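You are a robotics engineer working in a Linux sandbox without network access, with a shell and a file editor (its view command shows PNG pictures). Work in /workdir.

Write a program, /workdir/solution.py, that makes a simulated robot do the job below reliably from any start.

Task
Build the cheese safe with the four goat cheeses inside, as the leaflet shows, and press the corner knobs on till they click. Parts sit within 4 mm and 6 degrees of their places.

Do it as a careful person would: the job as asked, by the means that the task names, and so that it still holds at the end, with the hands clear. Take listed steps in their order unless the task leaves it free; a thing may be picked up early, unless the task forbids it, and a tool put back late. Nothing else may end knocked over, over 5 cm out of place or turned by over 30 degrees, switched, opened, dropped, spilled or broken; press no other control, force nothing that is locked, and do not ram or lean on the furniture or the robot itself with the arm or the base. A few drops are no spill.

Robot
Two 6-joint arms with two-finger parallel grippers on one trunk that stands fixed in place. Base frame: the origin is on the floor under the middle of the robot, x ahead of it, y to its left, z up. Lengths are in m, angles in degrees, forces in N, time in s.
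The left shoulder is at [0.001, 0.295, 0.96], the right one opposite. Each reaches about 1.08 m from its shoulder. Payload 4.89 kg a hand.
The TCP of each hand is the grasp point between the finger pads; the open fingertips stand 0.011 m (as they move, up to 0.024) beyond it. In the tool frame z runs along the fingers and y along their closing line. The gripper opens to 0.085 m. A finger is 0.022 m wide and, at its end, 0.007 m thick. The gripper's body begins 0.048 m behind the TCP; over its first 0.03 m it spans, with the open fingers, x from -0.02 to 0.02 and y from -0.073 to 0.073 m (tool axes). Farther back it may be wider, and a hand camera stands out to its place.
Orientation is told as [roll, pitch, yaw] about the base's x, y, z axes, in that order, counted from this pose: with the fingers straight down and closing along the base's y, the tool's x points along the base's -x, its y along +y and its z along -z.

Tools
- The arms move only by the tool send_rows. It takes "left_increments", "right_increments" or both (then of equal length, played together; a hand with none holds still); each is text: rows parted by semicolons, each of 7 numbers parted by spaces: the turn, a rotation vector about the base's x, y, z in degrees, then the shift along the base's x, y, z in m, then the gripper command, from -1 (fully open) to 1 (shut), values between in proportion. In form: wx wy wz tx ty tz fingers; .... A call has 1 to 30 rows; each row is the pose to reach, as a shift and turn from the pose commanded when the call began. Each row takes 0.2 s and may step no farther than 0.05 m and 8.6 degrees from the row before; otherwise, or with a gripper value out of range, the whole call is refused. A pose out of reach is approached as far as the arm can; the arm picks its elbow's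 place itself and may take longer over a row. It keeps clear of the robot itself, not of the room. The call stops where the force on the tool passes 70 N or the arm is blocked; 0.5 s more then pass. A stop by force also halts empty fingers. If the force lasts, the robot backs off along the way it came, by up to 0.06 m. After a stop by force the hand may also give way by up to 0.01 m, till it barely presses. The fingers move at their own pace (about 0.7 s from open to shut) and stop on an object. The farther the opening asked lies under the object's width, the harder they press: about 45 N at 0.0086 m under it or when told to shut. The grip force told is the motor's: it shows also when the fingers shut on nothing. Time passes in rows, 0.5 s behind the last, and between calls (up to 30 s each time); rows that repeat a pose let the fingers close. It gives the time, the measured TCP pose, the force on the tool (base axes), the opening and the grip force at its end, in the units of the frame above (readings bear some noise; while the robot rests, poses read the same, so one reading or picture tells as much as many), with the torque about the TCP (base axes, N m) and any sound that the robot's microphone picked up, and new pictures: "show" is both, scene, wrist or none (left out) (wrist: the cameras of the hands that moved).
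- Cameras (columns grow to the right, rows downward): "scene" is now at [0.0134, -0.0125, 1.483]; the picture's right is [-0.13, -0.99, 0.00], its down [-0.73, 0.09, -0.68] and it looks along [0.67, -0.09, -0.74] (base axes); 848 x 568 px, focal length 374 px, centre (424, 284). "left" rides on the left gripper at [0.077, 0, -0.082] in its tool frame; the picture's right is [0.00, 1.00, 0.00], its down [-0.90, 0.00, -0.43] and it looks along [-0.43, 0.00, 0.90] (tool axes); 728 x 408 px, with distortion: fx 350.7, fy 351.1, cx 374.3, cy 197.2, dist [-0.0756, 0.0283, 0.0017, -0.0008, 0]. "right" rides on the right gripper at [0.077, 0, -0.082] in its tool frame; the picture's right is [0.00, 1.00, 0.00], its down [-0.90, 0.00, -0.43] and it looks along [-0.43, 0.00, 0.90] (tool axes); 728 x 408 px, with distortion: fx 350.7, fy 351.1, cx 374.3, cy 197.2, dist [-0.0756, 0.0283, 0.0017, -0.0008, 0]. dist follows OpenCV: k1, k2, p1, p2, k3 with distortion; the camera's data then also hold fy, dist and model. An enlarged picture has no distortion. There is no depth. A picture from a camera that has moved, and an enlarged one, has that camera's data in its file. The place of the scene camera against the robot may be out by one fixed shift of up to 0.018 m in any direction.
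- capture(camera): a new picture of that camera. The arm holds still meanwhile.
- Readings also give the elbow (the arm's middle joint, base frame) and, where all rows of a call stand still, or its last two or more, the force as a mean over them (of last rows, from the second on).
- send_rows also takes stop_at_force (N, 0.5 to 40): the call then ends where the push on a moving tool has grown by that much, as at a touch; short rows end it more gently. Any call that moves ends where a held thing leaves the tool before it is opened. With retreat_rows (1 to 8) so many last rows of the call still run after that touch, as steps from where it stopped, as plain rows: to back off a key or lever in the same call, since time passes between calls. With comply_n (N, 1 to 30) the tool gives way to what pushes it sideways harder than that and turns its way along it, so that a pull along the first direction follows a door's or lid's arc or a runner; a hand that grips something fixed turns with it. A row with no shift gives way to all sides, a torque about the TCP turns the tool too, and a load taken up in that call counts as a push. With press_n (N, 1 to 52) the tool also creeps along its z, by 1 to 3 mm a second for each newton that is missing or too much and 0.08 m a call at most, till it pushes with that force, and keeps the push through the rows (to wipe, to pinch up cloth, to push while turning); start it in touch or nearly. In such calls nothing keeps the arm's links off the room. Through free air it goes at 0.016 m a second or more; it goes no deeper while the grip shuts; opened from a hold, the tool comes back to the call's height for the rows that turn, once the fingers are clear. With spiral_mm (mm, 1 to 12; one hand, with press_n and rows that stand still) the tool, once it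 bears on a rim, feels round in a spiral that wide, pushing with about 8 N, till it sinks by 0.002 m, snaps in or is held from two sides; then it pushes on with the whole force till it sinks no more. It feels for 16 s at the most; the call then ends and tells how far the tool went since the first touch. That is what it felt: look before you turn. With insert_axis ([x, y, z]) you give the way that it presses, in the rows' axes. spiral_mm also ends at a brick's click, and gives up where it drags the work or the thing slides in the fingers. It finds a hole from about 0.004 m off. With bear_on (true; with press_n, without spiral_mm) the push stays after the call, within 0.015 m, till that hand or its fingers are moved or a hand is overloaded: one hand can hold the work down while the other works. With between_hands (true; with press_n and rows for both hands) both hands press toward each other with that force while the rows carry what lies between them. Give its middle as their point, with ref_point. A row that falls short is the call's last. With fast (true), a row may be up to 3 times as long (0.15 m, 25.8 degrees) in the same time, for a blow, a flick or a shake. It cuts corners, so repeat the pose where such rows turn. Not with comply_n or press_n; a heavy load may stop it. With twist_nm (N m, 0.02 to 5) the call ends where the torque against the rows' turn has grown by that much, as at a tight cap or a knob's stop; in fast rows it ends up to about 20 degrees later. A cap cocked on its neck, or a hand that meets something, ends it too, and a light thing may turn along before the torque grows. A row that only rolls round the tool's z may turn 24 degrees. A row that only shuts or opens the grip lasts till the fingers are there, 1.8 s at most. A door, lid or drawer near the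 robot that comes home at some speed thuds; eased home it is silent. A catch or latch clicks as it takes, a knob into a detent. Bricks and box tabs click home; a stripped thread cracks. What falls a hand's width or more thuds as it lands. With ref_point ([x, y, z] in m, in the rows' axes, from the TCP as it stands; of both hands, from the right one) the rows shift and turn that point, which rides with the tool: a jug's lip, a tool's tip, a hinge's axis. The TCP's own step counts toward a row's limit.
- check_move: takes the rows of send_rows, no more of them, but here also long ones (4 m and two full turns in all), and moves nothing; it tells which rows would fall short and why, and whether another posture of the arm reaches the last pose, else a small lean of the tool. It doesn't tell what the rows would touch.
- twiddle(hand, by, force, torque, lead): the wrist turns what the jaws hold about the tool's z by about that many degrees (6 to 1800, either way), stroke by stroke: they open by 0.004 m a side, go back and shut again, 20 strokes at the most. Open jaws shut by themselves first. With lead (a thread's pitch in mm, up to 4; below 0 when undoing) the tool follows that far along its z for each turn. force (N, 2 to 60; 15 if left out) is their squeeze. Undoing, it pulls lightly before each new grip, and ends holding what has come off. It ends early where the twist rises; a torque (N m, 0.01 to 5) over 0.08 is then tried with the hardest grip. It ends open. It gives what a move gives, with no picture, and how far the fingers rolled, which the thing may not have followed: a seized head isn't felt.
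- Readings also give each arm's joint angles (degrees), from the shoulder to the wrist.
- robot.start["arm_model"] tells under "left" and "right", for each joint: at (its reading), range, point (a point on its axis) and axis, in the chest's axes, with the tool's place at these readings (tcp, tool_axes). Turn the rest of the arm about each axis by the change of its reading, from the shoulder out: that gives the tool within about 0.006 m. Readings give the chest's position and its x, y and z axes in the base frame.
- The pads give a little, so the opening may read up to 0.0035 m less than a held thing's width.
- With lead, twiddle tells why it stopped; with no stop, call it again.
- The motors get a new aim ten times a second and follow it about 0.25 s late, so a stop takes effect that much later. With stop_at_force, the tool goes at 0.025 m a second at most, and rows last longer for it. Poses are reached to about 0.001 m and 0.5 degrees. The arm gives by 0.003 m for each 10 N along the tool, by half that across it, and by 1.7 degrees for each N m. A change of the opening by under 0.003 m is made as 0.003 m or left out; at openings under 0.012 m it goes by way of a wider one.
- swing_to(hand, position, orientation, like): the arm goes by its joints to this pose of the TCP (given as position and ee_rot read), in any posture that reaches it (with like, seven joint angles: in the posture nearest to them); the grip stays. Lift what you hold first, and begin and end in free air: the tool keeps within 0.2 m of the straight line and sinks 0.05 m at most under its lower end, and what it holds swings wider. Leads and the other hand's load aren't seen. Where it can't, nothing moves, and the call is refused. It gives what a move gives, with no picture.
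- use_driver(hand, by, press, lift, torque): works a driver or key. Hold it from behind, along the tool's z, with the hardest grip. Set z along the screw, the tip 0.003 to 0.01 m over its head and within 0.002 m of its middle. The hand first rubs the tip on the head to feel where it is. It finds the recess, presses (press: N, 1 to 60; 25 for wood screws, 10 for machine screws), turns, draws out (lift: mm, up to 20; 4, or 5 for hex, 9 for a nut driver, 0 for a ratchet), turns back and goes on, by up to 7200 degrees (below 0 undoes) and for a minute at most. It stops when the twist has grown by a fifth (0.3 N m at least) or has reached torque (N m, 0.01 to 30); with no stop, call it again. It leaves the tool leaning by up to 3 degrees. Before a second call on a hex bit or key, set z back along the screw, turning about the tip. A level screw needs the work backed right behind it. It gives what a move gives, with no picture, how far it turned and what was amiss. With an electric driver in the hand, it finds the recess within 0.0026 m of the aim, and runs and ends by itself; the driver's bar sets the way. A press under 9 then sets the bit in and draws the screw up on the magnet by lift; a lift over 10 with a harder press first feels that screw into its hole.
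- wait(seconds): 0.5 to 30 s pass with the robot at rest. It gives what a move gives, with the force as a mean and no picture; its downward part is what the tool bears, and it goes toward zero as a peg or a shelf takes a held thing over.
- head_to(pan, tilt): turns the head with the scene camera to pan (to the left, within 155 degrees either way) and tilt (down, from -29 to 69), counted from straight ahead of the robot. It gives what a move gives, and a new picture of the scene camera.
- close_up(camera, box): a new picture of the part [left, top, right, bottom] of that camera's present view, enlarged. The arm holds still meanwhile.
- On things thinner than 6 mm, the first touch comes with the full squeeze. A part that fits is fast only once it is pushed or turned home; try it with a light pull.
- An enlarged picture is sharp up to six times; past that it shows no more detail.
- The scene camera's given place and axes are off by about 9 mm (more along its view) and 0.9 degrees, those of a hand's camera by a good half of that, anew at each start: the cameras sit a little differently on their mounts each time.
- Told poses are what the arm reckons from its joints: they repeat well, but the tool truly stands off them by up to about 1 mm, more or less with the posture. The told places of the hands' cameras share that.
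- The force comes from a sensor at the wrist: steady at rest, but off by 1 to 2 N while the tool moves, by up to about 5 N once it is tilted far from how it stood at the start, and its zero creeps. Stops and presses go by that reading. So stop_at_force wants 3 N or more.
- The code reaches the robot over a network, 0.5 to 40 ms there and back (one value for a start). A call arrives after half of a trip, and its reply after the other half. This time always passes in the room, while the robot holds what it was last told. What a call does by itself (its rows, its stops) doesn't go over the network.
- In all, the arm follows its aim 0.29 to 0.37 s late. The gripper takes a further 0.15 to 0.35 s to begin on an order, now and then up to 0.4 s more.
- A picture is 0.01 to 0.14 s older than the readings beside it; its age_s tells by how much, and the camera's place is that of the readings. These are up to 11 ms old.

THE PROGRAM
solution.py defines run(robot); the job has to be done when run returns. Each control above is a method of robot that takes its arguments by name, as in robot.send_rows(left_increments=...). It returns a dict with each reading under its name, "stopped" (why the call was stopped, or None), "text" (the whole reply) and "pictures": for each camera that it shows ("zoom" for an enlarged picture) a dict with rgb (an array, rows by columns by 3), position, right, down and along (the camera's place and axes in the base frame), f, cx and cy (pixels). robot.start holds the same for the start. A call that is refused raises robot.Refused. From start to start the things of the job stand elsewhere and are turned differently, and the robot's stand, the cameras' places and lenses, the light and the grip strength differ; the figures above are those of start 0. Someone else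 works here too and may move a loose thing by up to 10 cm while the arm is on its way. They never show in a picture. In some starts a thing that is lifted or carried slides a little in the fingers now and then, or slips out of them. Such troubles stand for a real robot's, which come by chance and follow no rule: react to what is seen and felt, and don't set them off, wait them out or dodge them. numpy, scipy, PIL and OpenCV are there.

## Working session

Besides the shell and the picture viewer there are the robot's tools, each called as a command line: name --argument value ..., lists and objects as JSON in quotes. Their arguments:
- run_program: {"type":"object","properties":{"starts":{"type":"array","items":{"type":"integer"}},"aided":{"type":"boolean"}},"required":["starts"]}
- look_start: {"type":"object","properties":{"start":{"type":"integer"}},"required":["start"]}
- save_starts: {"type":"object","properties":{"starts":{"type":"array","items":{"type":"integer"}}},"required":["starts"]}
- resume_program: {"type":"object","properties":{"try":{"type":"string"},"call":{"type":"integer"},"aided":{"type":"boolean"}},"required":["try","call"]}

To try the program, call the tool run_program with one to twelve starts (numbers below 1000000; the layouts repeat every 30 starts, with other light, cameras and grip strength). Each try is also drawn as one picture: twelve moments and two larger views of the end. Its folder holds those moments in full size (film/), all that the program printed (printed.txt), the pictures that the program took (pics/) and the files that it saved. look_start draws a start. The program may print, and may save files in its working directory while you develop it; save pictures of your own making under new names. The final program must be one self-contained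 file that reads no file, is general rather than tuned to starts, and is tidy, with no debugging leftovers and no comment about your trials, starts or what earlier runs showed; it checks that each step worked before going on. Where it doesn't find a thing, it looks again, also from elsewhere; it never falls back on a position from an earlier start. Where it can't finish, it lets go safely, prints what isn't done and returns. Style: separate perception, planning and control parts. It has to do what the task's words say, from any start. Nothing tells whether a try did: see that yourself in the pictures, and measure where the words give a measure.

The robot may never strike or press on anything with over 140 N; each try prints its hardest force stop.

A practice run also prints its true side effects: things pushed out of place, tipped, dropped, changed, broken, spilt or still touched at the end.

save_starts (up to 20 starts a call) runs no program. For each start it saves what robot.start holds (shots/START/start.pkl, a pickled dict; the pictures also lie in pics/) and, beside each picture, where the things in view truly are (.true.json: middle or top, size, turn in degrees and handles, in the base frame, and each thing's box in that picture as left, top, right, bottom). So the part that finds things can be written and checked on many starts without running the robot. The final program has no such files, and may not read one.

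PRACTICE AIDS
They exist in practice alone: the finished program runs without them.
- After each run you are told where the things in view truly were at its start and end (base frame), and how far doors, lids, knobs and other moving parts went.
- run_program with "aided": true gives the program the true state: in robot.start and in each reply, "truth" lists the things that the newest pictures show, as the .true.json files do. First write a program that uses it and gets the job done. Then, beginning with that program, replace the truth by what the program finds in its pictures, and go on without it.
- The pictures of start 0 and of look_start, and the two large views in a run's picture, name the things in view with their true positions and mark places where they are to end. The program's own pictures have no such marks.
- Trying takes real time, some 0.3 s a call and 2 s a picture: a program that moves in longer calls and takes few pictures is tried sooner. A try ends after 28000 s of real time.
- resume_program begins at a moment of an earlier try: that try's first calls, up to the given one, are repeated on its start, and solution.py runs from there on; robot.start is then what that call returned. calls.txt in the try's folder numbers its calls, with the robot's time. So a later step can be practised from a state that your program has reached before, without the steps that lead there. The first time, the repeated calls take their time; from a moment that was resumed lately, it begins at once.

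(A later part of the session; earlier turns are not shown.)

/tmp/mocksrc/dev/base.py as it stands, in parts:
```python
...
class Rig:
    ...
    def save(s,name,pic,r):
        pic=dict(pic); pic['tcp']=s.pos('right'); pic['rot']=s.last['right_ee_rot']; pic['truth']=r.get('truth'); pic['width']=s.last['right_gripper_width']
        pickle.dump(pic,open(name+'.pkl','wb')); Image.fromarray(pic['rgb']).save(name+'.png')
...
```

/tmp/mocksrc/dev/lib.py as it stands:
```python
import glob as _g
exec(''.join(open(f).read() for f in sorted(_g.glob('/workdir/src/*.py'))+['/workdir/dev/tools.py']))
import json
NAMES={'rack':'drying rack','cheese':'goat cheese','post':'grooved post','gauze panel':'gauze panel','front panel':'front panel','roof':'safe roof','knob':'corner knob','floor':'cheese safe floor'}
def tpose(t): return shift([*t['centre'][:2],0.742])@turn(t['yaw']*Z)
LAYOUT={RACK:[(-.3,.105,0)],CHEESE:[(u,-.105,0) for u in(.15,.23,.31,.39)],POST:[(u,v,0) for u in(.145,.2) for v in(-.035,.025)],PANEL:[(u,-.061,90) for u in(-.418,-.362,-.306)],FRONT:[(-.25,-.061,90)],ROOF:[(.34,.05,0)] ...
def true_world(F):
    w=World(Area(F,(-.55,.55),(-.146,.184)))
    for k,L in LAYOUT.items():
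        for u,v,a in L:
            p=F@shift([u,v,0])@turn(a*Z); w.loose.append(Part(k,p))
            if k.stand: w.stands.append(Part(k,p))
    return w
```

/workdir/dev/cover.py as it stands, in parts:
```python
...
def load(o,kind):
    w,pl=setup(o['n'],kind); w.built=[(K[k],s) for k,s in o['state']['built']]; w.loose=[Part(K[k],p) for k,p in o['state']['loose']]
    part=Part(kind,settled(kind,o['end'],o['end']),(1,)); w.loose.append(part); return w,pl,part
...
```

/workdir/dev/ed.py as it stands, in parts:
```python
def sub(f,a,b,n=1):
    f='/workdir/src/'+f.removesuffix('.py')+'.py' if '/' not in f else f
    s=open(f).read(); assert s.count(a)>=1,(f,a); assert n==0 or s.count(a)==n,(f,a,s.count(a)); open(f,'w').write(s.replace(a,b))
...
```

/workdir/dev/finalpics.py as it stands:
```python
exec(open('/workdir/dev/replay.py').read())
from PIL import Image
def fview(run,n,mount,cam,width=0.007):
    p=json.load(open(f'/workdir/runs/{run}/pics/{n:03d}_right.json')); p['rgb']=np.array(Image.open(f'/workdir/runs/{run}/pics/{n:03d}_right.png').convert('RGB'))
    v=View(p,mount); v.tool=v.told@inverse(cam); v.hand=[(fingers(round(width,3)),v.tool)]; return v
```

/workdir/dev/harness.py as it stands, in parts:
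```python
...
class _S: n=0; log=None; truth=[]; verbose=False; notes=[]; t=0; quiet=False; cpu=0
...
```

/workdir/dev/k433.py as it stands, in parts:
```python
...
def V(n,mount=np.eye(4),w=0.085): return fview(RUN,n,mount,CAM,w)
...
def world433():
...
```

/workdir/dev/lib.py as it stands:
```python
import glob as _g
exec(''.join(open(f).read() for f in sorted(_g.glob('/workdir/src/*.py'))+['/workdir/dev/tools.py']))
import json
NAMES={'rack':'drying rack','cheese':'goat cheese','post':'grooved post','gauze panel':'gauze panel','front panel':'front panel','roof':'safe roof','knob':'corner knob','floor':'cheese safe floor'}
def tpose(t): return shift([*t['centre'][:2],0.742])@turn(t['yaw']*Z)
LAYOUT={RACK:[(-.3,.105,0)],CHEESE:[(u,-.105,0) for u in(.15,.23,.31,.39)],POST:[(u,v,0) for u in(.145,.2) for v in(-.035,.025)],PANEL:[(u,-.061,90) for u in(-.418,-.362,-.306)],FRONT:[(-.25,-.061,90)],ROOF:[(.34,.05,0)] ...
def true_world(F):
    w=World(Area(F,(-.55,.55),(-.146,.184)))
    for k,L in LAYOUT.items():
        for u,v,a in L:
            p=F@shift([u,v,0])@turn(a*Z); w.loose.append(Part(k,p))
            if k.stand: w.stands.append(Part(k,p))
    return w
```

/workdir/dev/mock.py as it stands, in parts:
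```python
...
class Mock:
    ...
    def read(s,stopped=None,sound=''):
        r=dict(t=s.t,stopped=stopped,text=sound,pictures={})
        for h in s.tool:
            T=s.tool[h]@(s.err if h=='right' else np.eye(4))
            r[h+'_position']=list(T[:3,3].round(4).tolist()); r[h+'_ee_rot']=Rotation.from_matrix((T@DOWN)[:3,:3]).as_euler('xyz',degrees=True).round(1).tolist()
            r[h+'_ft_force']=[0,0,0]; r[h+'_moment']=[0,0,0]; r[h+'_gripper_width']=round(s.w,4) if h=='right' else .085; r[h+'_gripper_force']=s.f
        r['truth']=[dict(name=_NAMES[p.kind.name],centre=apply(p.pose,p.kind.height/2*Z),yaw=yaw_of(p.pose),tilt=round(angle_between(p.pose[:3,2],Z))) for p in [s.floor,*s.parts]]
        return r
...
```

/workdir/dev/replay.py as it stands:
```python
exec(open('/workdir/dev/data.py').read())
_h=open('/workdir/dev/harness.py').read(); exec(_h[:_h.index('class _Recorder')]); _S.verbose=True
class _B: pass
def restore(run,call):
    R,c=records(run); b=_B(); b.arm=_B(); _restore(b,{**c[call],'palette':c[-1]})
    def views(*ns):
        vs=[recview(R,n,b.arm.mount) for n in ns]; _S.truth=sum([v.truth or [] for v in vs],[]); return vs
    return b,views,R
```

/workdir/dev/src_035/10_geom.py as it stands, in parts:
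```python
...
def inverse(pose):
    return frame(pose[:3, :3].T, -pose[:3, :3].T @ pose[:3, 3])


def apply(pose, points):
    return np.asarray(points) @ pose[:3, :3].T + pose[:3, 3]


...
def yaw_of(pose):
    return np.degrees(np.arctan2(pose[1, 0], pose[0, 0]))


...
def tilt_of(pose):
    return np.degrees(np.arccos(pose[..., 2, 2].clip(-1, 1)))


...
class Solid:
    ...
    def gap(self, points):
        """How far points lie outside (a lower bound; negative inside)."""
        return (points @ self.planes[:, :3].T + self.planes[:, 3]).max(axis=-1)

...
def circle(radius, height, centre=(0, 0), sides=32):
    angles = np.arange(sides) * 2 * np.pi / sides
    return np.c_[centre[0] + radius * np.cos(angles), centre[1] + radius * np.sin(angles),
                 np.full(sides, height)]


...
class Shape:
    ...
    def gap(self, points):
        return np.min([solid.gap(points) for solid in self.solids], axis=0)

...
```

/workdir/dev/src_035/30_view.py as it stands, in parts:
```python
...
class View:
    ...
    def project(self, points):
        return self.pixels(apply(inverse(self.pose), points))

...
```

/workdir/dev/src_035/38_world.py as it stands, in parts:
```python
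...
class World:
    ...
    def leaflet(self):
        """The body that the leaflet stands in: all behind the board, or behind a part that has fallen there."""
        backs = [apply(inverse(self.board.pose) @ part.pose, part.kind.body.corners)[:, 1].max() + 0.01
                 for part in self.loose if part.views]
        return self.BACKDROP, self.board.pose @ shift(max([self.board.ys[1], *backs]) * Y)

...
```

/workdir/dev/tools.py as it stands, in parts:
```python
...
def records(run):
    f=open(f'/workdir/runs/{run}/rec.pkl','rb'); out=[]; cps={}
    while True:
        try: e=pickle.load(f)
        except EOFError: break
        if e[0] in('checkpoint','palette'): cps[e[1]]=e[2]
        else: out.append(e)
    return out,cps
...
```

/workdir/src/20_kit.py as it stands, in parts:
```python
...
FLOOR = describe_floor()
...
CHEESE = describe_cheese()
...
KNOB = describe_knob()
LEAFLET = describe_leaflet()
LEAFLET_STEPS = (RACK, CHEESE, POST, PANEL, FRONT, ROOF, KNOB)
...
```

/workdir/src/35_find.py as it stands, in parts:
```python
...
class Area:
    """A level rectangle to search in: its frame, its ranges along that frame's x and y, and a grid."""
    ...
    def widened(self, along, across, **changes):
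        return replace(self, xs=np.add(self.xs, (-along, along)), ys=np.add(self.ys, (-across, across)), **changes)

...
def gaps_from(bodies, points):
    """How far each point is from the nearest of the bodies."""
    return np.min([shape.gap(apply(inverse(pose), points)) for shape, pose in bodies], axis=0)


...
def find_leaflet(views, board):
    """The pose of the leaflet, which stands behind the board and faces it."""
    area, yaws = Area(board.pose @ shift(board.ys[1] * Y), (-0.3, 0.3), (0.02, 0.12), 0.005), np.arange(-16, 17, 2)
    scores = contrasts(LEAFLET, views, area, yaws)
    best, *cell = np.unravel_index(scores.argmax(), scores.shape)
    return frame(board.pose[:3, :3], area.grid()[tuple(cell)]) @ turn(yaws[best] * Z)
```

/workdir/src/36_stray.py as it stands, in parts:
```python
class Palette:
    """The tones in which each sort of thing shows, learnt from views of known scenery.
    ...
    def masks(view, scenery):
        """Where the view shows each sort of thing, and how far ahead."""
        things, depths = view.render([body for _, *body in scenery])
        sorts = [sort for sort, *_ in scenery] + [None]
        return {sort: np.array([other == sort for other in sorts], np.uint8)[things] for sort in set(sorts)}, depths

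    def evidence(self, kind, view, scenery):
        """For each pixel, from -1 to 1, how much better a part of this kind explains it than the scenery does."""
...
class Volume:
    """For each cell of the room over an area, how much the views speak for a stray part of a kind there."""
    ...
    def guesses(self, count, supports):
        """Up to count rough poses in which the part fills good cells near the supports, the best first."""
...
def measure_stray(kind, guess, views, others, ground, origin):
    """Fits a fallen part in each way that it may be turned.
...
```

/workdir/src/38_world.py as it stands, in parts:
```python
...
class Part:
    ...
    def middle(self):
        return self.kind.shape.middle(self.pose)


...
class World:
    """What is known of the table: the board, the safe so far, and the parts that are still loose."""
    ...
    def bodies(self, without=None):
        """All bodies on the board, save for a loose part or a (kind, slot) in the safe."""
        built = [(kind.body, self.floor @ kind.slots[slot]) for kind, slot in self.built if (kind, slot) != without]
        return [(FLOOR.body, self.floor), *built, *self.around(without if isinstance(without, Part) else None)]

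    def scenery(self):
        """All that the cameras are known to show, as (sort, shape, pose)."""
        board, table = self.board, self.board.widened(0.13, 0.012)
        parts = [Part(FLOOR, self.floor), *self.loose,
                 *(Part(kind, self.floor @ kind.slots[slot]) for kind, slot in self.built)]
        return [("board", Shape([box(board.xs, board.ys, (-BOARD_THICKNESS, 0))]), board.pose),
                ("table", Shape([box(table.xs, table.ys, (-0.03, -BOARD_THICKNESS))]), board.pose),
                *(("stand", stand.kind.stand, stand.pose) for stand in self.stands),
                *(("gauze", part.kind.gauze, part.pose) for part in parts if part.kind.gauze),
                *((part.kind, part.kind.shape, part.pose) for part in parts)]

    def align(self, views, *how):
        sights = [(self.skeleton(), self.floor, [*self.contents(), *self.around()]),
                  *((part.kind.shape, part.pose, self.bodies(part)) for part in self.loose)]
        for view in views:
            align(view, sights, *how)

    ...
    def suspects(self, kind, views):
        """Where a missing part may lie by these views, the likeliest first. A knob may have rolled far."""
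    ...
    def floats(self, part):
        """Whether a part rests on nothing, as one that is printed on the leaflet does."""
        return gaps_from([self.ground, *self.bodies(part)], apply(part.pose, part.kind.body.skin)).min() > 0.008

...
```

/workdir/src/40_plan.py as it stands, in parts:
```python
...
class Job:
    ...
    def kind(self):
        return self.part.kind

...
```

```bash
cd /workdir; export OMP_NUM_THREADS=1 OPENBLAS_NUM_THREADS=1
cat dev/data.py | head -40; grep -n "" runs/038_start418/printed.txt | sed -n 1,200p | cut -c1-260 | grep -n -i "chees\|suspects\|guesses" | head -50
```

```text
exec(open('/workdir/dev/lib.py').read())
def wview(p,M=np.eye(4)):
    p=loadpic(p)
    T=p['tool'] if 'tool' in p else frame(Rotation.from_euler('xyz',p['rot'],degrees=True).as_matrix(),p['tcp'])@DOWN
    v=View(p,M,[(fingers(round(p.get('width',0.085),3)),T)]); v.tool=T; v.truth=p.get('truth'); return v
def floor_of(tr): return tpose([t for t in tr if 'floor' in t['name']][0])
def load006(s):
    vs=[wview(f'/workdir/runs/006_start{s}/{n}.pkl') for n in('s0','s1','s2')]
    F=floor_of(sum([v.truth for v in vs],[]))
    def posed(v): return F@shift(v[:3])@turn(v[3:6])
    def mounted(v): return shift(v[6:9])@turn(v[9:])
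    def sample(v,r):
        for w in vs: w.mount=mounted(v)
        return [EdgeSamples(w,FLOOR.shape,posed(v),(),r) for w in vs]
    v,q,l=adjust(sample,lambda v,g:g.predicted(posed(v),g.view.told@mounted(v)),(.0007,.0007,.0005,.2,.2,.3,.006,.006,.006,.7,.7,.7),(0.02,0.012,0.005,0.002,0.001))
    for w in vs: w.mount=mounted(v)
    near={n:wview(f'/workdir/runs/006_start{s}/{n}.pkl',mounted(v)) for n in('post','pan','knob','rack','ch1','ch2','ch3','ch4')}
    return levelled(posed(v)),vs,near
def load008(s):
    R,c=records(f'008_start{s}'); st=c[12]
    return st['floor'],[recview(R,n,st['mount']) for n in(4,6,8,10,12)],R,c
SURVEYS=[os.path.basename(p) for p in sorted(glob.glob('/workdir/runs/0*_start*')) if os.path.basename(p)[:3] in('008','010','011') or os.path.basename(p) in('009_start304','009_start306')]
def survey_views(run):
    """Raw wrist views of a recorded survey (mount = identity), the true floor, and the records."""
    R,c=records(run); n=5 if run[:3] in('008','009') else 9
    idx=[i for i,e in enumerate(R) if e[0]=='capture' and e[1]['camera']=='right'][:n]
    tr=sum([R[i][2].get('truth') or [] for i in idx],[])
    return [recview(R,i) for i in idx],floor_of(tr),R
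def true_mount(vs,F):
    def posed(v): return F@shift(v[:3])@turn(v[3:6])
    def mounted(v): return shift(v[6:9])@turn(v[9:])
    def sample(v,r):
        for w in vs: w.mount=mounted(v)
        return [EdgeSamples(w,FLOOR.shape,posed(v),(),r) for w in vs]
    v,q,l=adjust(sample,lambda v,g:g.predicted(posed(v),g.view.told@mounted(v)),(.0007,.0007,.00001,.2,.2,.4,.006,.006,.006,.7,.7,.7),(0.02,0.012,0.005,0.002,0.001))
    for w in vs: w.mount=mounted(v)
    return mounted(v),posed(v),q
def aligned(run):
    F,M=pickle.load(open('/workdir/dev/aligned.pkl','rb'))[run]; vs=survey_views(run)[0]
    for v,m in zip(vs,M): v.mount=m
2:2:found {'rack': 1, 'chees': 4, 'post': 4, 'gauze': 3, 'front': 1, 'roof': 1, 'knob': 4}
5:5:Trying again: the cheese has slipped out of the fingers.
6:6:NOT FOUND cheese [([0.815, -0.214, 0.794], 0), ([0.815, -0.307, 0.794], 0), ([0.965, -0.519, 0.753], 0), ([1.02, -0.608, 0.753], 0)]
7:7:Trying again: a cheese isn't to be found.
8:8:Trying again: a cheese isn't to be found.
9:9:Trying again: a cheese isn't to be found.
10:10:Trying again: a cheese isn't to be found.
11:11:Trying again: a cheese isn't to be found.
12:12:Trying again: a cheese isn't to be found.
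13:13:FAILED cheese a cheese isn't to be found
14:14:Trying again: a cheese isn't to be found.
15:15:Trying again: a cheese isn't to be found.
16:16:Trying again: a cheese isn't to be found.
17:17:Trying again: a cheese isn't to be found.
18:18:Trying again: a cheese isn't to be found.
19:19:Trying again: a cheese isn't to be found.
20:20:FAILED cheese a cheese isn't to be found
24:24:Trying again: a cheese isn't to be found.
25:25:Trying again: a cheese isn't to be found.
26:26:Trying again: a cheese isn't to be found.
27:27:Trying again: a cheese isn't to be found.
28:28:Trying again: a cheese isn't to be found.
29:29:Trying again: a cheese isn't to be found.
30:30:FAILED cheese a cheese isn't to be found
39:39:Not in place: 1 x cheese, 1 x post, 3 x gauze panel, 1 x front panel, 1 x roof, 4 x knob.
```

```bash
cd /workdir; export OMP_NUM_THREADS=1 OPENBLAS_NUM_THREADS=1
sed -n 1,45p runs/038_start418/printed.txt | cut -c1-300; cat dev/lib.py | head -30; sed -n 50,95p runs/038_start418/calls.txt | cut -c1-110; ls runs/038_start418 runs/038_start418/pics | head -60
```

```text
mount (-3.1 -0.7 6.1 mm; 0.1 -0.4 0.3) q 0.96 floor [ 0.8146 -0.2604  0.7421] err(-0.6 -0.0 0.1; yaw 89.5 tilt 0)
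found {'rack': 1, 'chees': 4, 'post': 4, 'gauze': 3, 'front': 1, 'roof': 1, 'knob': 4}
drop plan {('chee', 2): 0.22, ('post', 1): 0.18, ('knob', 3): 0.12, ('knob', 2): 0.14, ('knob', 0): 0.19, ('knob', 1): 0.14}
DROPPED ('chee', 2) at 0.22 [ 0.2148 -0.0367  0.1834]
Trying again: the cheese has slipped out of the fingers.
NOT FOUND cheese [([0.815, -0.214, 0.794], 0), ([0.815, -0.307, 0.794], 0), ([0.965, -0.519, 0.753], 0), ([1.02, -0.608, 0.753], 0)]
Trying again: a cheese isn't to be found.
Trying again: a cheese isn't to be found.
Trying again: a cheese isn't to be found.
Trying again: a cheese isn't to be found.
Trying again: a cheese isn't to be found.
Trying again: a cheese isn't to be found.
FAILED cheese a cheese isn't to be found
Trying again: a cheese isn't to be found.
Trying again: a cheese isn't to be found.
Trying again: a cheese isn't to be found.
Trying again: a cheese isn't to be found.
Trying again: a cheese isn't to be found.
Trying again: a cheese isn't to be found.
FAILED cheese a cheese isn't to be found
DROPPED ('post', 1) at 0.17 [0.0315 0.03   0.1213]
Trying again: the post has slipped out of the fingers.
NOT FOUND post [([0.894, -0.387, 0.82], 0), ([0.933, -0.425, 0.82], 0), ([0.816, -0.366, 0.831], 0), ([0.834, -0.248, 0.81], 74)]
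Trying again: a cheese isn't to be found.
Trying again: a cheese isn't to be found.
Trying again: a cheese isn't to be found.
Trying again: a cheese isn't to be found.
Trying again: a cheese isn't to be found.
Trying again: a cheese isn't to be found.
FAILED cheese a cheese isn't to be found
Trying again: a post isn't to be found.
Trying again: a post isn't to be found.
Trying again: a post isn't to be found.
Trying again: a post isn't to be found.
Trying again: a post isn't to be found.
Trying again: a post isn't to be found.
FAILED post a post isn't to be found
Stopped because a post isn't to be found.
Not in place: 1 x cheese, 1 x post, 3 x gauze panel, 1 x front panel, 1 x roof, 4 x knob.
end: calls 234 t 414.4 cpu 115
import glob as _g
exec(''.join(open(f).read() for f in sorted(_g.glob('/workdir/src/*.py'))+['/workdir/dev/tools.py']))
import json
NAMES={'rack':'drying rack','cheese':'goat cheese','post':'grooved post','gauze panel':'gauze panel','front panel':'front panel','roof':'safe roof','knob':'corner knob','floor':'cheese safe floor'}
def tpose(t): return shift([*t['centre'][:2],0.742])@turn(t['yaw']*Z)
LAYOUT={RACK:[(-.3,.105,0)],CHEESE:[(u,-.105,0) for u in(.15,.23,.31,.39)],POST:[(u,v,0) for u in(.145,.2) for v in(-.035,.025)],PANEL:[(u,-.061,90) for u in(-.418,-.362,-.306)],FRONT:[(-.25,-.061,90)],ROOF:[(.34,.05,0)],KNOB:[(u,v,0) for u in(-.14,-.195) for v in(-.107,-.047)]}
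def true_world(F):
    w=World(Area(F,(-.55,.55),(-.146,.184)))
    for k,L in LAYOUT.items():
        for u,v,a in L:
            p=F@shift([u,v,0])@turn(a*Z); w.loose.append(Part(k,p))
            if k.stand: w.stands.append(Part(k,p))
    return w
50 113.2 s send_rows
51 117.9 s send_rows
52 119.1 s send_rows
53 119.1 s capture
54 121.0 s send_rows
55 121.0 s capture
56 123.8 s send_rows
57 123.9 s capture
58 125.0 s send_rows
59 125.0 s capture
60 127.5 s send_rows
61 127.5 s capture
62 132.2 s send_rows
63 132.2 s capture
64 134.3 s send_rows
65 134.4 s capture
66 137.1 s send_rows
67 137.1 s capture
68 144.3 s send_rows
69 144.3 s capture
70 146.6 s send_rows
71 146.7 s capture
72 148.8 s send_rows
73 148.8 s capture
74 156.3 s send_rows
75 156.4 s capture
76 160.7 s send_rows
77 160.7 s capture
78 164.4 s send_rows
79 164.5 s capture
80 172.4 s send_rows
81 172.5 s capture
82 173.8 s send_rows
83 173.8 s capture
84 189.3 s send_rows
85 189.4 s capture
86 192.2 s send_rows
87 193.4 s send_rows
88 194.2 s send_rows
89 200.6 s send_rows
90 200.6 s capture
91 202.4 s send_rows
92 204.0 s send_rows
93 204.0 s capture
94 208.6 s send_rows
95 208.6 s capture
runs/038_start418:
calls.txt
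film
film.png
log.txt
pics
printed.txt
rec.pkl
solution.py

runs/038_start418/pics:
000_left.json
000_left.png
000_right.json
000_right.png
000_scene.json
000_scene.png
002_scene.json
002_scene.png
004_right.json
004_right.png
007_right.json
007_right.png
009_right.json
009_right.png
011_right.json
011_right.png
014_right.json
014_right.png
016_right.json
016_right.png
018_right.json
018_right.png
021_right.json
021_right.png
026_right.json
026_right.png
029_right.json
029_right.png
032_right.json
032_right.png
038_right.json
038_right.png
041_right.json
041_right.png
044_right.json
044_right.png
050_right.json
050_right.png
053_right.json
053_right.png
056_right.json
056_right.png
063_right.json
063_right.png
065_right.json
065_right.png
067_right.json
067_right.png
070_right.json
```

```bash
cd /workdir; export OMP_NUM_THREADS=1 OPENBLAS_NUM_THREADS=1
cat > dev/leaf6.py <<'E'
exec(open('/workdir/dev/replay.py').read())
_S.verbose=False
import sys
for run,call,groups in (('038_start418',55,((57,59,61),(57,59,61,63,65,67))),('038_start428',84,((86,88,90),))):
  for ns in groups:
    b,views,R=restore(run,call); vs=views(*ns); w=b.world; w.align(vs); B=inverse(w.board.pose)
    area=w.board.widened(0.16,0.07,pitch=0.004)
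    vol=Volume(CHEESE,vs,w.scenery(),w.palette,area,(-0.014,0.22))
    gs=vol.guesses(6,[w.ground,*w.bodies()])
    print(run,ns,'ys',w.board.ys,'leaflet',apply(B,w.leaflet[:3,3]).round(3))
    for g in gs:
        f=measure_stray(CHEESE,g,vs[-6:],w.bodies(),w.ground,w.last_seen)
        print('   ',apply(B,CHEESE.shape.middle(g)).round(3),'->',apply(B,CHEESE.shape.middle(f.pose)).round(3),round(f.quality,2),round(float(gaps_from([(LEAFLET.body,w.leaflet)],CHEESE.shape.middle(g))),3))
    print('  true',sorted({tuple(apply(B,np.array(t['centre'])).round(3)) for t in _S.truth if 'goat' in t['name']}))
E
timeout 250 python dev/leaf6.py
```

```text
038_start418 (57, 59, 61) ys (np.float64(-0.14400000000000007), np.float64(0.18399999999999994)) leaflet [-0.03   0.244  0.   ]
    [0.149 0.237 0.015] -> [0.148 0.235 0.014] 0.41 0.021
    [0.142 0.223 0.032] -> [0.144 0.224 0.026] 0.43 0.041
    [0.145 0.223 0.052] -> [0.145 0.227 0.03 ] 0.21 0.049
  true [(np.float64(-0.032), np.float64(0.033), np.float64(0.052)), (np.float64(0.033), np.float64(-0.033), np.float64(0.052)), (np.float64(0.288), np.float64(-0.079), np.float64(0.011)), (np.float64(0.39), np.float64(-0.104), np.float64(0.011))]
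038_start418 (57, 59, 61, 63, 65, 67) ys (np.float64(-0.14400000000000007), np.float64(0.18399999999999994)) leaflet [-0.03   0.244  0.   ]
    [0.151 0.241 0.015] -> [0.154 0.242 0.018] 0.25 0.018
    [0.153 0.235 0.036] -> [0.153 0.232 0.037] 0.34 0.031
    [0.011 0.236 0.013] -> [0.01  0.236 0.011] 0.47 0.021
    [0.128 0.237 0.028] -> [0.123 0.24  0.028] 0.2 0.026
  true [(np.float64(-0.032), np.float64(0.033), np.float64(0.052)), (np.float64(0.033), np.float64(-0.033), np.float64(0.052)), (np.float64(0.288), np.float64(-0.079), np.float64(0.011)), (np.float64(0.39), np.float64(-0.104), np.float64(0.011))]
038_start428 (86, 88, 90) ys (np.float64(-0.14400000000000002), np.float64(0.184)) leaflet [0.04  0.234 0.   ]
    [0.079 0.232 0.077] -> [0.079 0.233 0.077] 0.21 0.044
    [0.087 0.233 0.058] -> [0.086 0.232 0.031] 0.28 0.036
    [0.079 0.236 0.038] -> [0.083 0.24  0.014] 0.26 0.025
    [0.214 0.234 0.066] -> [0.214 0.234 0.039] 0.25 0.046
  true [(np.float64(-0.034), np.float64(0.032), np.float64(0.051)), (np.float64(0.033), np.float64(-0.034), np.float64(0.051)), (np.float64(0.034), np.float64(0.032), np.float64(0.051)), (np.float64(0.305), np.float64(-0.105), np.float64(0.01))]
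```

View /workdir/runs/038_start418/pics/063_right.png

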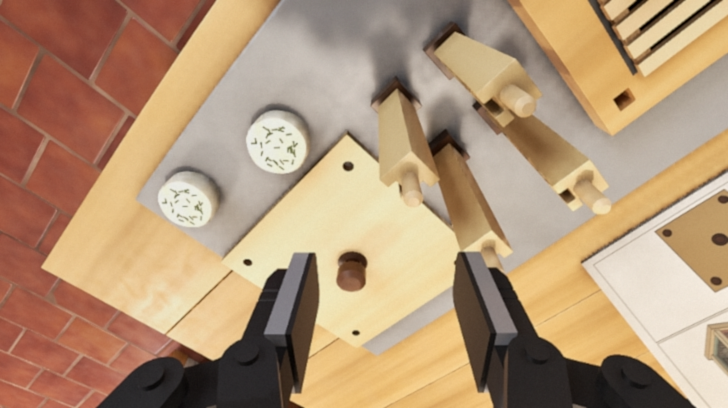

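```bash
cd /workdir; export OMP_NUM_THREADS=1 OPENBLAS_NUM_THREADS=1
grep -n "scenery\|palette" src/*.py | grep -v "^src/36"; grep -n "def render" -A32 src/30_view.py; cat dev/k433.py; grep -n "def _restore" -A25 dev/harness.py; sed -n 1,25p runs/038_start418/calls.txt; sed -n 1,25p runs/038_start428/calls.txt
```

```text
src/30_view.py:93:    def render(self, scenery):
src/30_view.py:94:        """For each pixel, which thing of the scenery it shows (-1 for none), and how far ahead that is."""
src/30_view.py:101:        for index, (shape, pose) in enumerate(scenery):
src/38_world.py:34:        self.palette = None
src/38_world.py:91:    def scenery(self):
src/38_world.py:124:        if kind not in self.palette.chances:
src/38_world.py:126:        volume = Volume(kind, views, self.scenery(), self.palette, area, (-0.014, 0.22))
src/60_build.py:94:        world.palette = Palette(views, world.scenery())
93:    def render(self, scenery):
94-        """For each pixel, which thing of the scenery it shows (-1 for none), and how far ahead that is."""
95-        grid = np.dstack(np.meshgrid(*(np.arange(0, length, 2) for length in self.size)))
96-        slopes = cv2.undistortPoints(((grid - self.middle) / self.focal).reshape(-1, 1, 2), np.eye(3),
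97-                                     np.array(self.distortion, float))
98-        rays = np.dstack([slopes.reshape(grid.shape), np.ones(grid.shape[:2])]).astype(np.float32)
99-        sights = unit(rays)
100-        things, depths = np.full(grid.shape[:2], -1), np.full(grid.shape[:2], np.inf)
101-        for index, (shape, pose) in enumerate(scenery):
102-            local = inverse(self.pose) @ pose
103-            for solid in shape.solids:
104-                toward = apply(local, solid.centre)
105-                near = toward @ toward - (sights @ toward) ** 2 < solid.radius ** 2
106-                normals = solid.planes[:, :3] @ local[:3, :3].T
107-                rates = rays[near] @ normals.T + 1e-9
108-                crossings = (normals @ local[:3, 3] - solid.planes[:, 3]) / rates
109-                enter = np.where(rates < 0, crossings, 0).max(axis=1, initial=0)
110-                leave = np.where(rates > 0, crossings, np.inf).min(axis=1, initial=np.inf)
111-                hit = (enter > 0) & (enter < np.minimum(leave, depths[near]))
112-                near[near] = hit
113-                things[near], depths[near] = index, enter[hit]
114-        return tuple(image.repeat(2, axis=0).repeat(2, axis=1)[:self.size[1], :self.size[0]]
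115-                     for image in (things, depths))
116-
117-    def sample(self, image, points):
118-        return cv2.remap(image, self.project(points).astype(np.float32), None, cv2.INTER_LINEAR)
119-
120-    def tones_at(self, points, bodies):
121-        """The tones of those points that the picture shows."""
122-        shown = self.contains(self.project(points)) & ~self.hidden(points, bodies)
123-        return self.sample(self.tones, points[None])[0, shown]
124-
125-
exec(open('/workdir/dev/finalpics.py').read())
import time
RUN='035_start433'
def pic(n,cam='right'):
    p=json.load(open(f'/workdir/runs/{RUN}/pics/{n:03d}_{cam}.json')); p['rgb']=np.array(Image.open(f'/workdir/runs/{RUN}/pics/{n:03d}_{cam}.png').convert('RGB')); return p
CAM=frame(np.column_stack([(0,1,0),(-0.90,0,-0.43),(-0.43,0,0.90)]),CAMERA_PLACE)
CAM=shift(CAMERA_PLACE)@turn(-25.4*Y)@turn(90*Z)
def V(n,mount=np.eye(4),w=0.085): return fview(RUN,n,mount,CAM,w)
def surveyed():
    head=View(pic(2,'scene')); rough=find_board([head],find_floor(head))
    world=World(rough); views=[V(n) for n in (4,7,9,11,14,16,18)]
    for v in views:
        f=find_floor(v)
        if f is not None:
            fit=calibrate(FLOOR.shape,f,views)
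            if fit.convincing: break
    world.set_board(find_board(views,levelled(fit.pose)))
    mount=views[0].mount
    for kind in Scout.SEARCH_ORDER:
        if kind in (ROOF,POST): world.align(views)
        world.search(kind,views)
    world.read_label(views); world.palette=Palette(views,world.scenery())
    return world,mount
def world433():
    st=pickle.load(open('/workdir/dev/w433.pkl','rb')); K={k.name:k for k in (FLOOR,*LEAFLET_STEPS)}
    w=World(Area(*st['board'])); w.stands=[Part(K[n],p) for n,p in st['stands']]
    w.palette=Palette.__new__(Palette); w.palette.chances={K.get(k,k):v for k,v in st['chances'].items()}
    w.built=[(k,s) for k in LEAFLET_STEPS[:-1] for s in range(len(k.slots))]+[(KNOB,2)]
    knobs=[Part(KNOB,p) for n,p in st['loose'] if n=='knob']
    w.loose=[p for p in knobs if apply(inverse(w.board.pose),p.middle)[0]<-0.17]
    w.last_seen=w.floor@shift((-0.075,0.075,0))
    return w,st['mount']
29:def _restore(b,s):
30-    b.arm.mount=s['mount']; b.arm.opening=s['opening']; b.arm.strength=s.get('strength',45)
31-    w=b.world=World(Area(*s['board'])); w.floor=s['floor']; ks=[Kinematics.__new__(Kinematics) for _ in range(2)]
32-    ks[0].__dict__.update(s['kin']); ks[1].__dict__.update(s['kin2']); b.planner=Rescue(*ks,w)
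33-    w.built=[(_KINDS[k],i) for k,i in s['built']]; w.loose=[Part(_KINDS[k],p) for k,p in s['loose']]; w.stands=[Part(_KINDS[k],p) for k,p in s['stands']]
34-    if 'head' in s: b.head=View.__new__(View); b.head.__dict__.update(s['head'])
35-    w.leaflet=s.get('leaflet',w.leaflet@shift(0.05*Y)); w.backdrop=s.get('backdrop',w.backdrop); w.last_seen=s['last']; b.dropped=s['dropped']; w.proud=s['proud']
36-    if 'palette' in s: w.palette=Palette.__new__(Palette); w.palette.chances={_KINDS.get(k,k):np.float32((np.exp(c/16)-1)*1e-7) for k,c in s['palette'].items()}
37-def _where(kind,pose,w):
38-    m=kind.shape.middle(pose); T=[t for t in _S.truth if t['name']==_NAMES[kind.name]]; s='uvh %s tilt %.0f yaw %.0f'%(apply(inverse(w.floor),m).round(4),tilt_of(pose),yaw_of(inverse(w.floor)@pose))
39-    if T:
40-        t=min(T,key=lambda t:np.linalg.norm(m-t['centre'])); s+=' err %s true tilt %s'%((1000*(m-t['centre'])).round(1),t['tilt'])
41-    return s
42-def note(tag,*a):
43-    _S.notes.append((_S.n,tag,*a))
44-    if tag=='checkpoint':
45-        if _S.rec: _pk.dump(('checkpoint',_S.n,_state(a[0])),_S.rec); _S.rec.flush()
46-        _log('== call',_S.n,'t %.0f cpu %.0f'%(_S.t,_time.process_time()),'built',len(a[0].world.built))
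47-    elif tag=='mount': _log('mount',_d(np.eye(4),a[0]),'q %.2f'%a[1].quality,'floor',a[1].pose[:3,3],_true('floor',a[1].pose),show=True)
48-    elif tag=='surveyed':
49-        w=a[0]
50-        if _S.rec: _pk.dump(('palette',-1,_pack(w.palette)),_S.rec)
51-        _log('found',{k.name[:5]:len(w.loose_parts(k)) for k in LEAFLET_STEPS},show=True)
52-        for p in w.loose: _log('  ',p.kind.name,(inverse(w.floor)@p.pose)[:3,3],round(yaw_of(inverse(w.floor)@p.pose),1),_true(p.kind.name,p.pose))
53-    elif tag=='loose': _log(' loose',a[0],'q %.2f/%.0f'%(a[1].quality,a[1].length),_d(a[2],a[1].pose),_true(a[0],a[1].pose))
54-    elif tag=='placed': _log(' placed',a[0],a[3],'q %.2f/%.0f'%(a[1].quality,a[1].length),_d(a[2],a[1].pose),_true(a[0],a[2]))
1 3.3 s send_rows
2 3.4 s capture
3 7.1 s send_rows
4 7.2 s capture
5 10.3 s send_rows
6 10.3 s capture
7 12.4 s send_rows
8 12.4 s capture
9 14.7 s send_rows
10 14.8 s capture
11 16.8 s send_rows
12 16.8 s capture
13 19.1 s send_rows
14 19.1 s capture
15 21.4 s send_rows
16 21.5 s capture
17 36.7 s send_rows
18 36.7 s capture
19 39.6 s send_rows
20 41.0 s send_rows
21 45.3 s send_rows
22 45.4 s capture
23 47.1 s send_rows
24 49.1 s send_rows
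25 49.1 s capture
1 3.2 s send_rows
2 3.2 s capture
3 6.4 s send_rows
4 6.4 s capture
5 8.7 s send_rows
6 8.7 s capture
7 10.1 s send_rows
8 10.1 s capture
9 12.8 s send_rows
10 12.9 s capture
11 14.8 s send_rows
12 14.8 s capture
13 17.2 s send_rows
14 17.2 s capture
15 19.5 s send_rows
16 19.6 s capture
17 34.5 s send_rows
18 34.6 s capture
19 37.5 s send_rows
20 38.8 s send_rows
21 41.4 s send_rows
22 42.7 s send_rows
23 42.7 s capture
24 44.4 s send_rows
25 44.5 s capture
```

```bash
cd /workdir; export OMP_NUM_THREADS=1 OPENBLAS_NUM_THREADS=1
cat > /tmp/old.py <<'E'
src=open('/workdir/dev/replay.py').read().replace("exec(open('/workdir/dev/data.py').read())","exec(open('/workdir/dev/data.py').read().replace(\"exec(open('/workdir/dev/lib.py').read())\",\"exec(open('/workdir/dev/lib.py').read().replace('/workdir/src/','/workdir/dev/src_035/'))\"))")
exec(src)
_S.verbose=False
for run,call,groups in (('038_start418',55,((57,59,61),(57,59,61,63,65,67))),('038_start428',84,((86,88,90),))):
  for ns in groups:
    b,views,R=restore(run,call); vs=views(*ns); w=b.world; w.align(vs); B=inverse(w.board.pose)
    print(run,ns,hasattr(World,'BEHIND'),[(apply(B,p.middle).round(3),round(tilt_of(p.pose))) for p in w.suspects(CHEESE,vs)])
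E
timeout 200 python /tmp/old.py 2>&1 | tail -8
```

```text
Traceback (most recent call last):
  File "/tmp/old.py", line 6, in <module>
    b,views,R=restore(run,call); vs=views(*ns); w=b.world; w.align(vs); B=inverse(w.board.pose)
              ~~~~~~~^^^^^^^^^^
  File "<string>", line 5, in restore
  File "<string>", line 35, in _restore
ValueError: setting an array element with a sequence. The requested array has an inhomogeneous shape after 1 dimensions. The detected shape was (2,) + inhomogeneous part.
```

```bash
cd /workdir; export OMP_NUM_THREADS=1 OPENBLAS_NUM_THREADS=1
python - <<'E'
exec(open('/workdir/dev/ed.py').read())
sub('38_world.py','''                *(("stand", stand.kind.stand, stand.pose) for stand in self.stands),''','''                ("leaflet", LEAFLET.body, self.leaflet),
                *(("stand", stand.kind.stand, stand.pose) for stand in self.stands),''')
E
sed -i 's|^exec(src)|src=src.replace("exec(_h[:","_h=_h.replace(\\"w.leaflet=s.get(\x27leaflet\x27,w.leaflet@shift(0.05*Y)); w.backdrop=s.get(\x27backdrop\x27,w.backdrop); \\",\\"\\"); exec(_h[:"); exec(src)|' /tmp/old.py
(timeout 200 python /tmp/old.py > /tmp/old.txt 2>&1 &)
cat > dev/leaf6.py <<'E'
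exec(open('/workdir/dev/replay.py').read())
_S.verbose=False
def fresh_palette(run):
    R,c=records(run); first=min(k for k in c if k>0)
    b,views,R=restore(run,first)
    ns=[i for i,e in enumerate(R) if i<=first and e[0]=='capture' and e[1]['camera']=='right']
    vs=views(*ns); b.world.align(vs)
    return Palette(vs,b.world.scenery())
if __name__=='__main__':
 for run,call,groups in (('038_start418',55,((57,59,61),(57,59,61,63,65,67))),('038_start428',84,((86,88,90),))):
  pal=fresh_palette(run)
  for ns in groups:
    b,views,R=restore(run,call); vs=views(*ns); w=b.world; w.palette=pal; w.align(vs); B=inverse(w.board.pose)
    area=w.board.widened(0.16,0.07,pitch=0.004)
    vol=Volume(CHEESE,vs,w.scenery(),w.palette,area,(-0.014,0.22))
    gs=vol.guesses(6,[w.ground,*w.bodies()])
    print(run,ns,'ys',w.board.ys,'leaflet',apply(B,w.leaflet[:3,3]).round(3))
    for g in gs:
        f=measure_stray(CHEESE,g,vs[-6:],w.bodies(),w.ground,w.last_seen)
        print('   ',apply(B,CHEESE.shape.middle(g)).round(3),'->',apply(B,CHEESE.shape.middle(f.pose)).round(3),round(f.quality,2),round(float(gaps_from([(LEAFLET.body,w.leaflet)],CHEESE.shape.middle(g))),3))
E
timeout 250 python dev/leaf6.py; cat /tmp/old.txt
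```

```text
038_start418 (57, 59, 61) ys (np.float64(-0.14400000000000007), np.float64(0.18399999999999994)) leaflet [-0.03   0.244  0.   ]
    [ 0.286 -0.078  0.022] -> [ 0.289 -0.079  0.011] 0.88 0.312
038_start418 (57, 59, 61, 63, 65, 67) ys (np.float64(-0.14400000000000007), np.float64(0.18399999999999994)) leaflet [-0.03   0.244  0.   ]
    [ 0.289 -0.083  0.022] -> [ 0.289 -0.079  0.011] 0.87 0.316
038_start428 (86, 88, 90) ys (np.float64(-0.14400000000000002), np.float64(0.184)) leaflet [0.04  0.234 0.   ]
    [ 0.304 -0.108  0.02 ] -> [ 0.305 -0.105  0.011] 0.93 0.345
    [ 0.29  -0.101  0.031] -> [ 0.291 -0.099  0.03 ] 0.43 0.342
038_start418 (57, 59, 61) False [(array([0.144, 0.225, 0.028]), 45)]
038_start418 (57, 59, 61, 63, 65, 67) False []
038_start428 (86, 88, 90) False []
```

```bash
cd /workdir; export OMP_NUM_THREADS=1 OPENBLAS_NUM_THREADS=1
cat > dev/leaf7.py <<'E'
exec(open('/workdir/dev/k433.py').read())
_S.verbose=False
w,m=world433()
sv=[V(n,m) for n in (4,7,9,11,14,16,18)]
st=pickle.load(open('/workdir/dev/w433.pkl','rb')); K={k.name:k for k in (FLOOR,*LEAFLET_STEPS)}
w0=World(Area(*st['board'])); w0.stands=w.stands; w0.loose=[Part(K[n],p) for n,p in st['loose']]
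w0.leaflet=find_leaflet(sv,w.board); w0.align(sv); pal=Palette(sv,w0.scenery())
B=inverse(w.board.pose)
for group in ((231,233,235),(288,290,292),(309,311,314),(387,389,391)):
    w2,_=world433(); w2.leaflet=w0.leaflet; w2.palette=pal
    if group[0]>280: w2.built.append((KNOB,0)); w2.loose=[p for p in w2.loose if apply(B,p.middle)[1]<-0.08]
    if group[0]>380: w2.built.append((KNOB,1)); w2.loose=[]
    vs=[V(n,m) for n in group]; w2.align(vs); t=time.time()
    print(group,[(apply(B,p.middle).round(3),w2.floats(p)) for p in w2.suspects(KNOB,vs)],time.time()-t)
E
(timeout 200 python dev/leaf7.py > /tmp/l7.txt 2>&1 &)
grep -n "suspects\|guesses" -B8 runs/038_start420/log.txt | cut -c1-200 | head -60; sleep 15; cat /tmp/l7.txt
```

```text
179-  knock front panel 0.0 0.0 0.0
180-  knock gauze panel 0.0 0.0 0.0
181-  knock gauze panel 0.0 0.0 0.0
182-  knock gauze panel 0.0 0.0 0.0
183-  knock post 0.7624 1275.0 0.2851
184-  knock post 0.803 1386.0 0.2146
185-  knock post 0.781 1260.0 0.2643
186-  knock post 0.809 1131.0 0.2345
187:  guesses cheese [0.5697 0.4992 0.4907]
--
498- placed knob 3 q 0.00/27 (-0.0 -0.0 0.0 mm; 0.0 -0.0 0.0) err(120.1 181.5 158.0; yaw 0.2 tilt 0)
499-== call 191 t 415 cpu 96 built 14
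500-   #192 418.2 send_rows n13  [0.7709, -0.2577, 1.0421] [0.2, -10.2, 115.1] F [-0.4, -0.8, 0.4] M [0.12, -0.06, -0.01] w 0.085 0.1  
501-   #193 capture
502-   #194 420.8 send_rows n9  [0.6616, -0.2388, 1.0423] [0.0, -10.0, 45.0] F [0.0, -0.3, 0.0] M [0.06, 0.0, 0.02] w 0.085 0.0  
503-   #195 capture
504-   #196 423.3 send_rows n9  [0.6416, -0.129, 1.0422] [-0.1, -9.9, -25.1] F [-0.6, 0.4, -0.5] M [-0.05, -0.08, 0.0] w 0.085 0.1  
505-   #197 capture
506:  guesses knob [0.5838]
--
558- placed knob 3 q 0.12/24 (-0.7 -0.0 -0.0 mm; 0.0 -0.0 -0.0) err(120.1 181.6 158.1; yaw 0.2 tilt 0)
559-== call 219 t 468 cpu 108 built 15
560-   #220 471.8 send_rows n13  [0.7354, -0.2222, 1.0422] [0.1, -10.1, 114.9] F [-0.2, -0.2, -0.1] M [0.05, -0.04, 0.0] w 0.0846 0.0  
561-   #221 capture
562-   #222 474.3 send_rows n9  [0.6254, -0.2033, 1.0423] [-0.1, -10.1, 44.8] F [-0.5, 0.0, -0.5] M [0.03, -0.07, 0.01] w 0.0846 0.2  
563-   #223 capture
564-   #224 476.8 send_rows n9  [0.6052, -0.0927, 1.0419] [-0.1, -10.3, -24.9] F [-1.1, 0.3, -0.7] M [-0.05, -0.17, 0.01] w 0.0846 0.0  
565-   #225 capture
566:  guesses knob [0.5761]
--
623- placed knob 3 q 0.00/27 (0.5 0.1 -0.0 mm; -0.0 0.0 0.0) err(120.5 181.5 158.0; yaw 0.3 tilt 0)
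624-== call 250 t 527 cpu 120 built 16
625-   #251 530.2 send_rows n13  [0.7668, -0.2535, 1.0417] [0.1, -9.9, 114.9] F [-0.3, -0.6, 0.5] M [0.1, -0.06, -0.01] w 0.0846 0.0  
626-   #252 capture
627-   #253 532.7 send_rows n9  [0.6573, -0.2353, 1.0411] [0.0, -9.8, 45.1] F [-0.6, 0.4, -0.3] M [-0.05, -0.09, -0.01] w 0.0846 0.0  
628-   #254 capture
629-   #255 535.2 send_rows n9  [0.6376, -0.125, 1.0421] [0.0, -9.8, -25.0] F [-0.4, 0.4, -0.6] M [-0.06, -0.07, -0.01] w 0.0846 0.1  
630-   #256 capture
631:  guesses knob [0.5714 0.4681]
--
690- placed knob 3 q 1.00/24 (0.0 0.5 0.0 mm; -0.0 -0.0 0.0) err(129.6 97.3 157.9; yaw -14.9 tilt 0)
691-== call 283 t 587 cpu 132 built 17
692-   #284 590.4 send_rows n13  [0.7654, -0.2531, 1.0413] [0.1, -10.1, 115.1] F [-0.7, -0.7, 0.5] M [0.1, -0.12, -0.02] w 0.085 0.0  
693-   #285 capture
694-   #286 592.9 send_rows n9  [0.6561, -0.2332, 1.0413] [0.1, -10.0, 45.3] F [-0.5, -0.4, 0.3] M [0.06, -0.06, 0.0] w 0.085 0.2  
695-   #287 capture
696-   #288 595.4 send_rows n9  [0.6368, -0.1232, 1.042] [0.1, -10.3, -25.0] F [-0.4, 0.3, -0.6] M [-0.03, -0.06, 0.0] w 0.085 0.1  
697-   #289 capture
698:  guesses knob [0.5778]
(231, 233, 235) [(array([-0.045,  0.259, -0.   ]), np.False_)] 2.3059275150299072
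(288, 290, 292) [(array([-0.041,  0.264,  0.023]), np.True_)] 2.8317790031433105
(309, 311, 314) [(array([-0.046,  0.259, -0.   ]), np.False_)] 2.594529628753662
(387, 389, 391) [(array([-0.043,  0.258,  0.001]), np.False_)] 2.8139007091522217
```

```bash
cd /workdir; export OMP_NUM_THREADS=1 OPENBLAS_NUM_THREADS=1
cat > /tmp/l8.py <<'E'
s=open('/workdir/dev/leaf7.py').read(); exec(s[:s.index('for group')])
L=w0.leaflet; print('leaflet in board',apply(B,L[:3,3]).round(3),yaw_of(B@L))
k=apply(w.board.pose,np.array([-0.212,0.256,-0.004])); print('knob in leaflet',apply(inverse(L),k).round(3),LEAFLET.body.gap(apply(inverse(L),k)))
w2,_=world433(); w2.leaflet=L; w2.palette=pal
ims=[]
for n in (231,233,235,387):
    v=V(n,m); w2.align([v]); masks,d=Palette.masks(v,w2.scenery()); e,_=pal.evidence(KNOB,v,w2.scenery())
    im=pic(n)['rgb'].copy(); c,_=cv2.findContours(np.ascontiguousarray(masks['leaflet']),cv2.RETR_EXTERNAL,cv2.CHAIN_APPROX_NONE); cv2.drawContours(im,c,-1,(0,0,255),1)
    cv2.circle(im,tuple(int(x) for x in v.project(k[None])[0]),16,(255,0,0),1)
    ims.append(np.hstack([im,np.uint8(np.dstack([(e+1)*127]*3))]))
Image.fromarray(np.vstack(ims)).save('/workdir/view/leaf8.png')
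E
timeout 200 python /tmp/l8.py
```

```text
leaflet in board [0.075 0.244 0.   ] -3.999999999999996
knob in leaflet [-0.287 -0.008 -0.004] 0.0571379601094992
```

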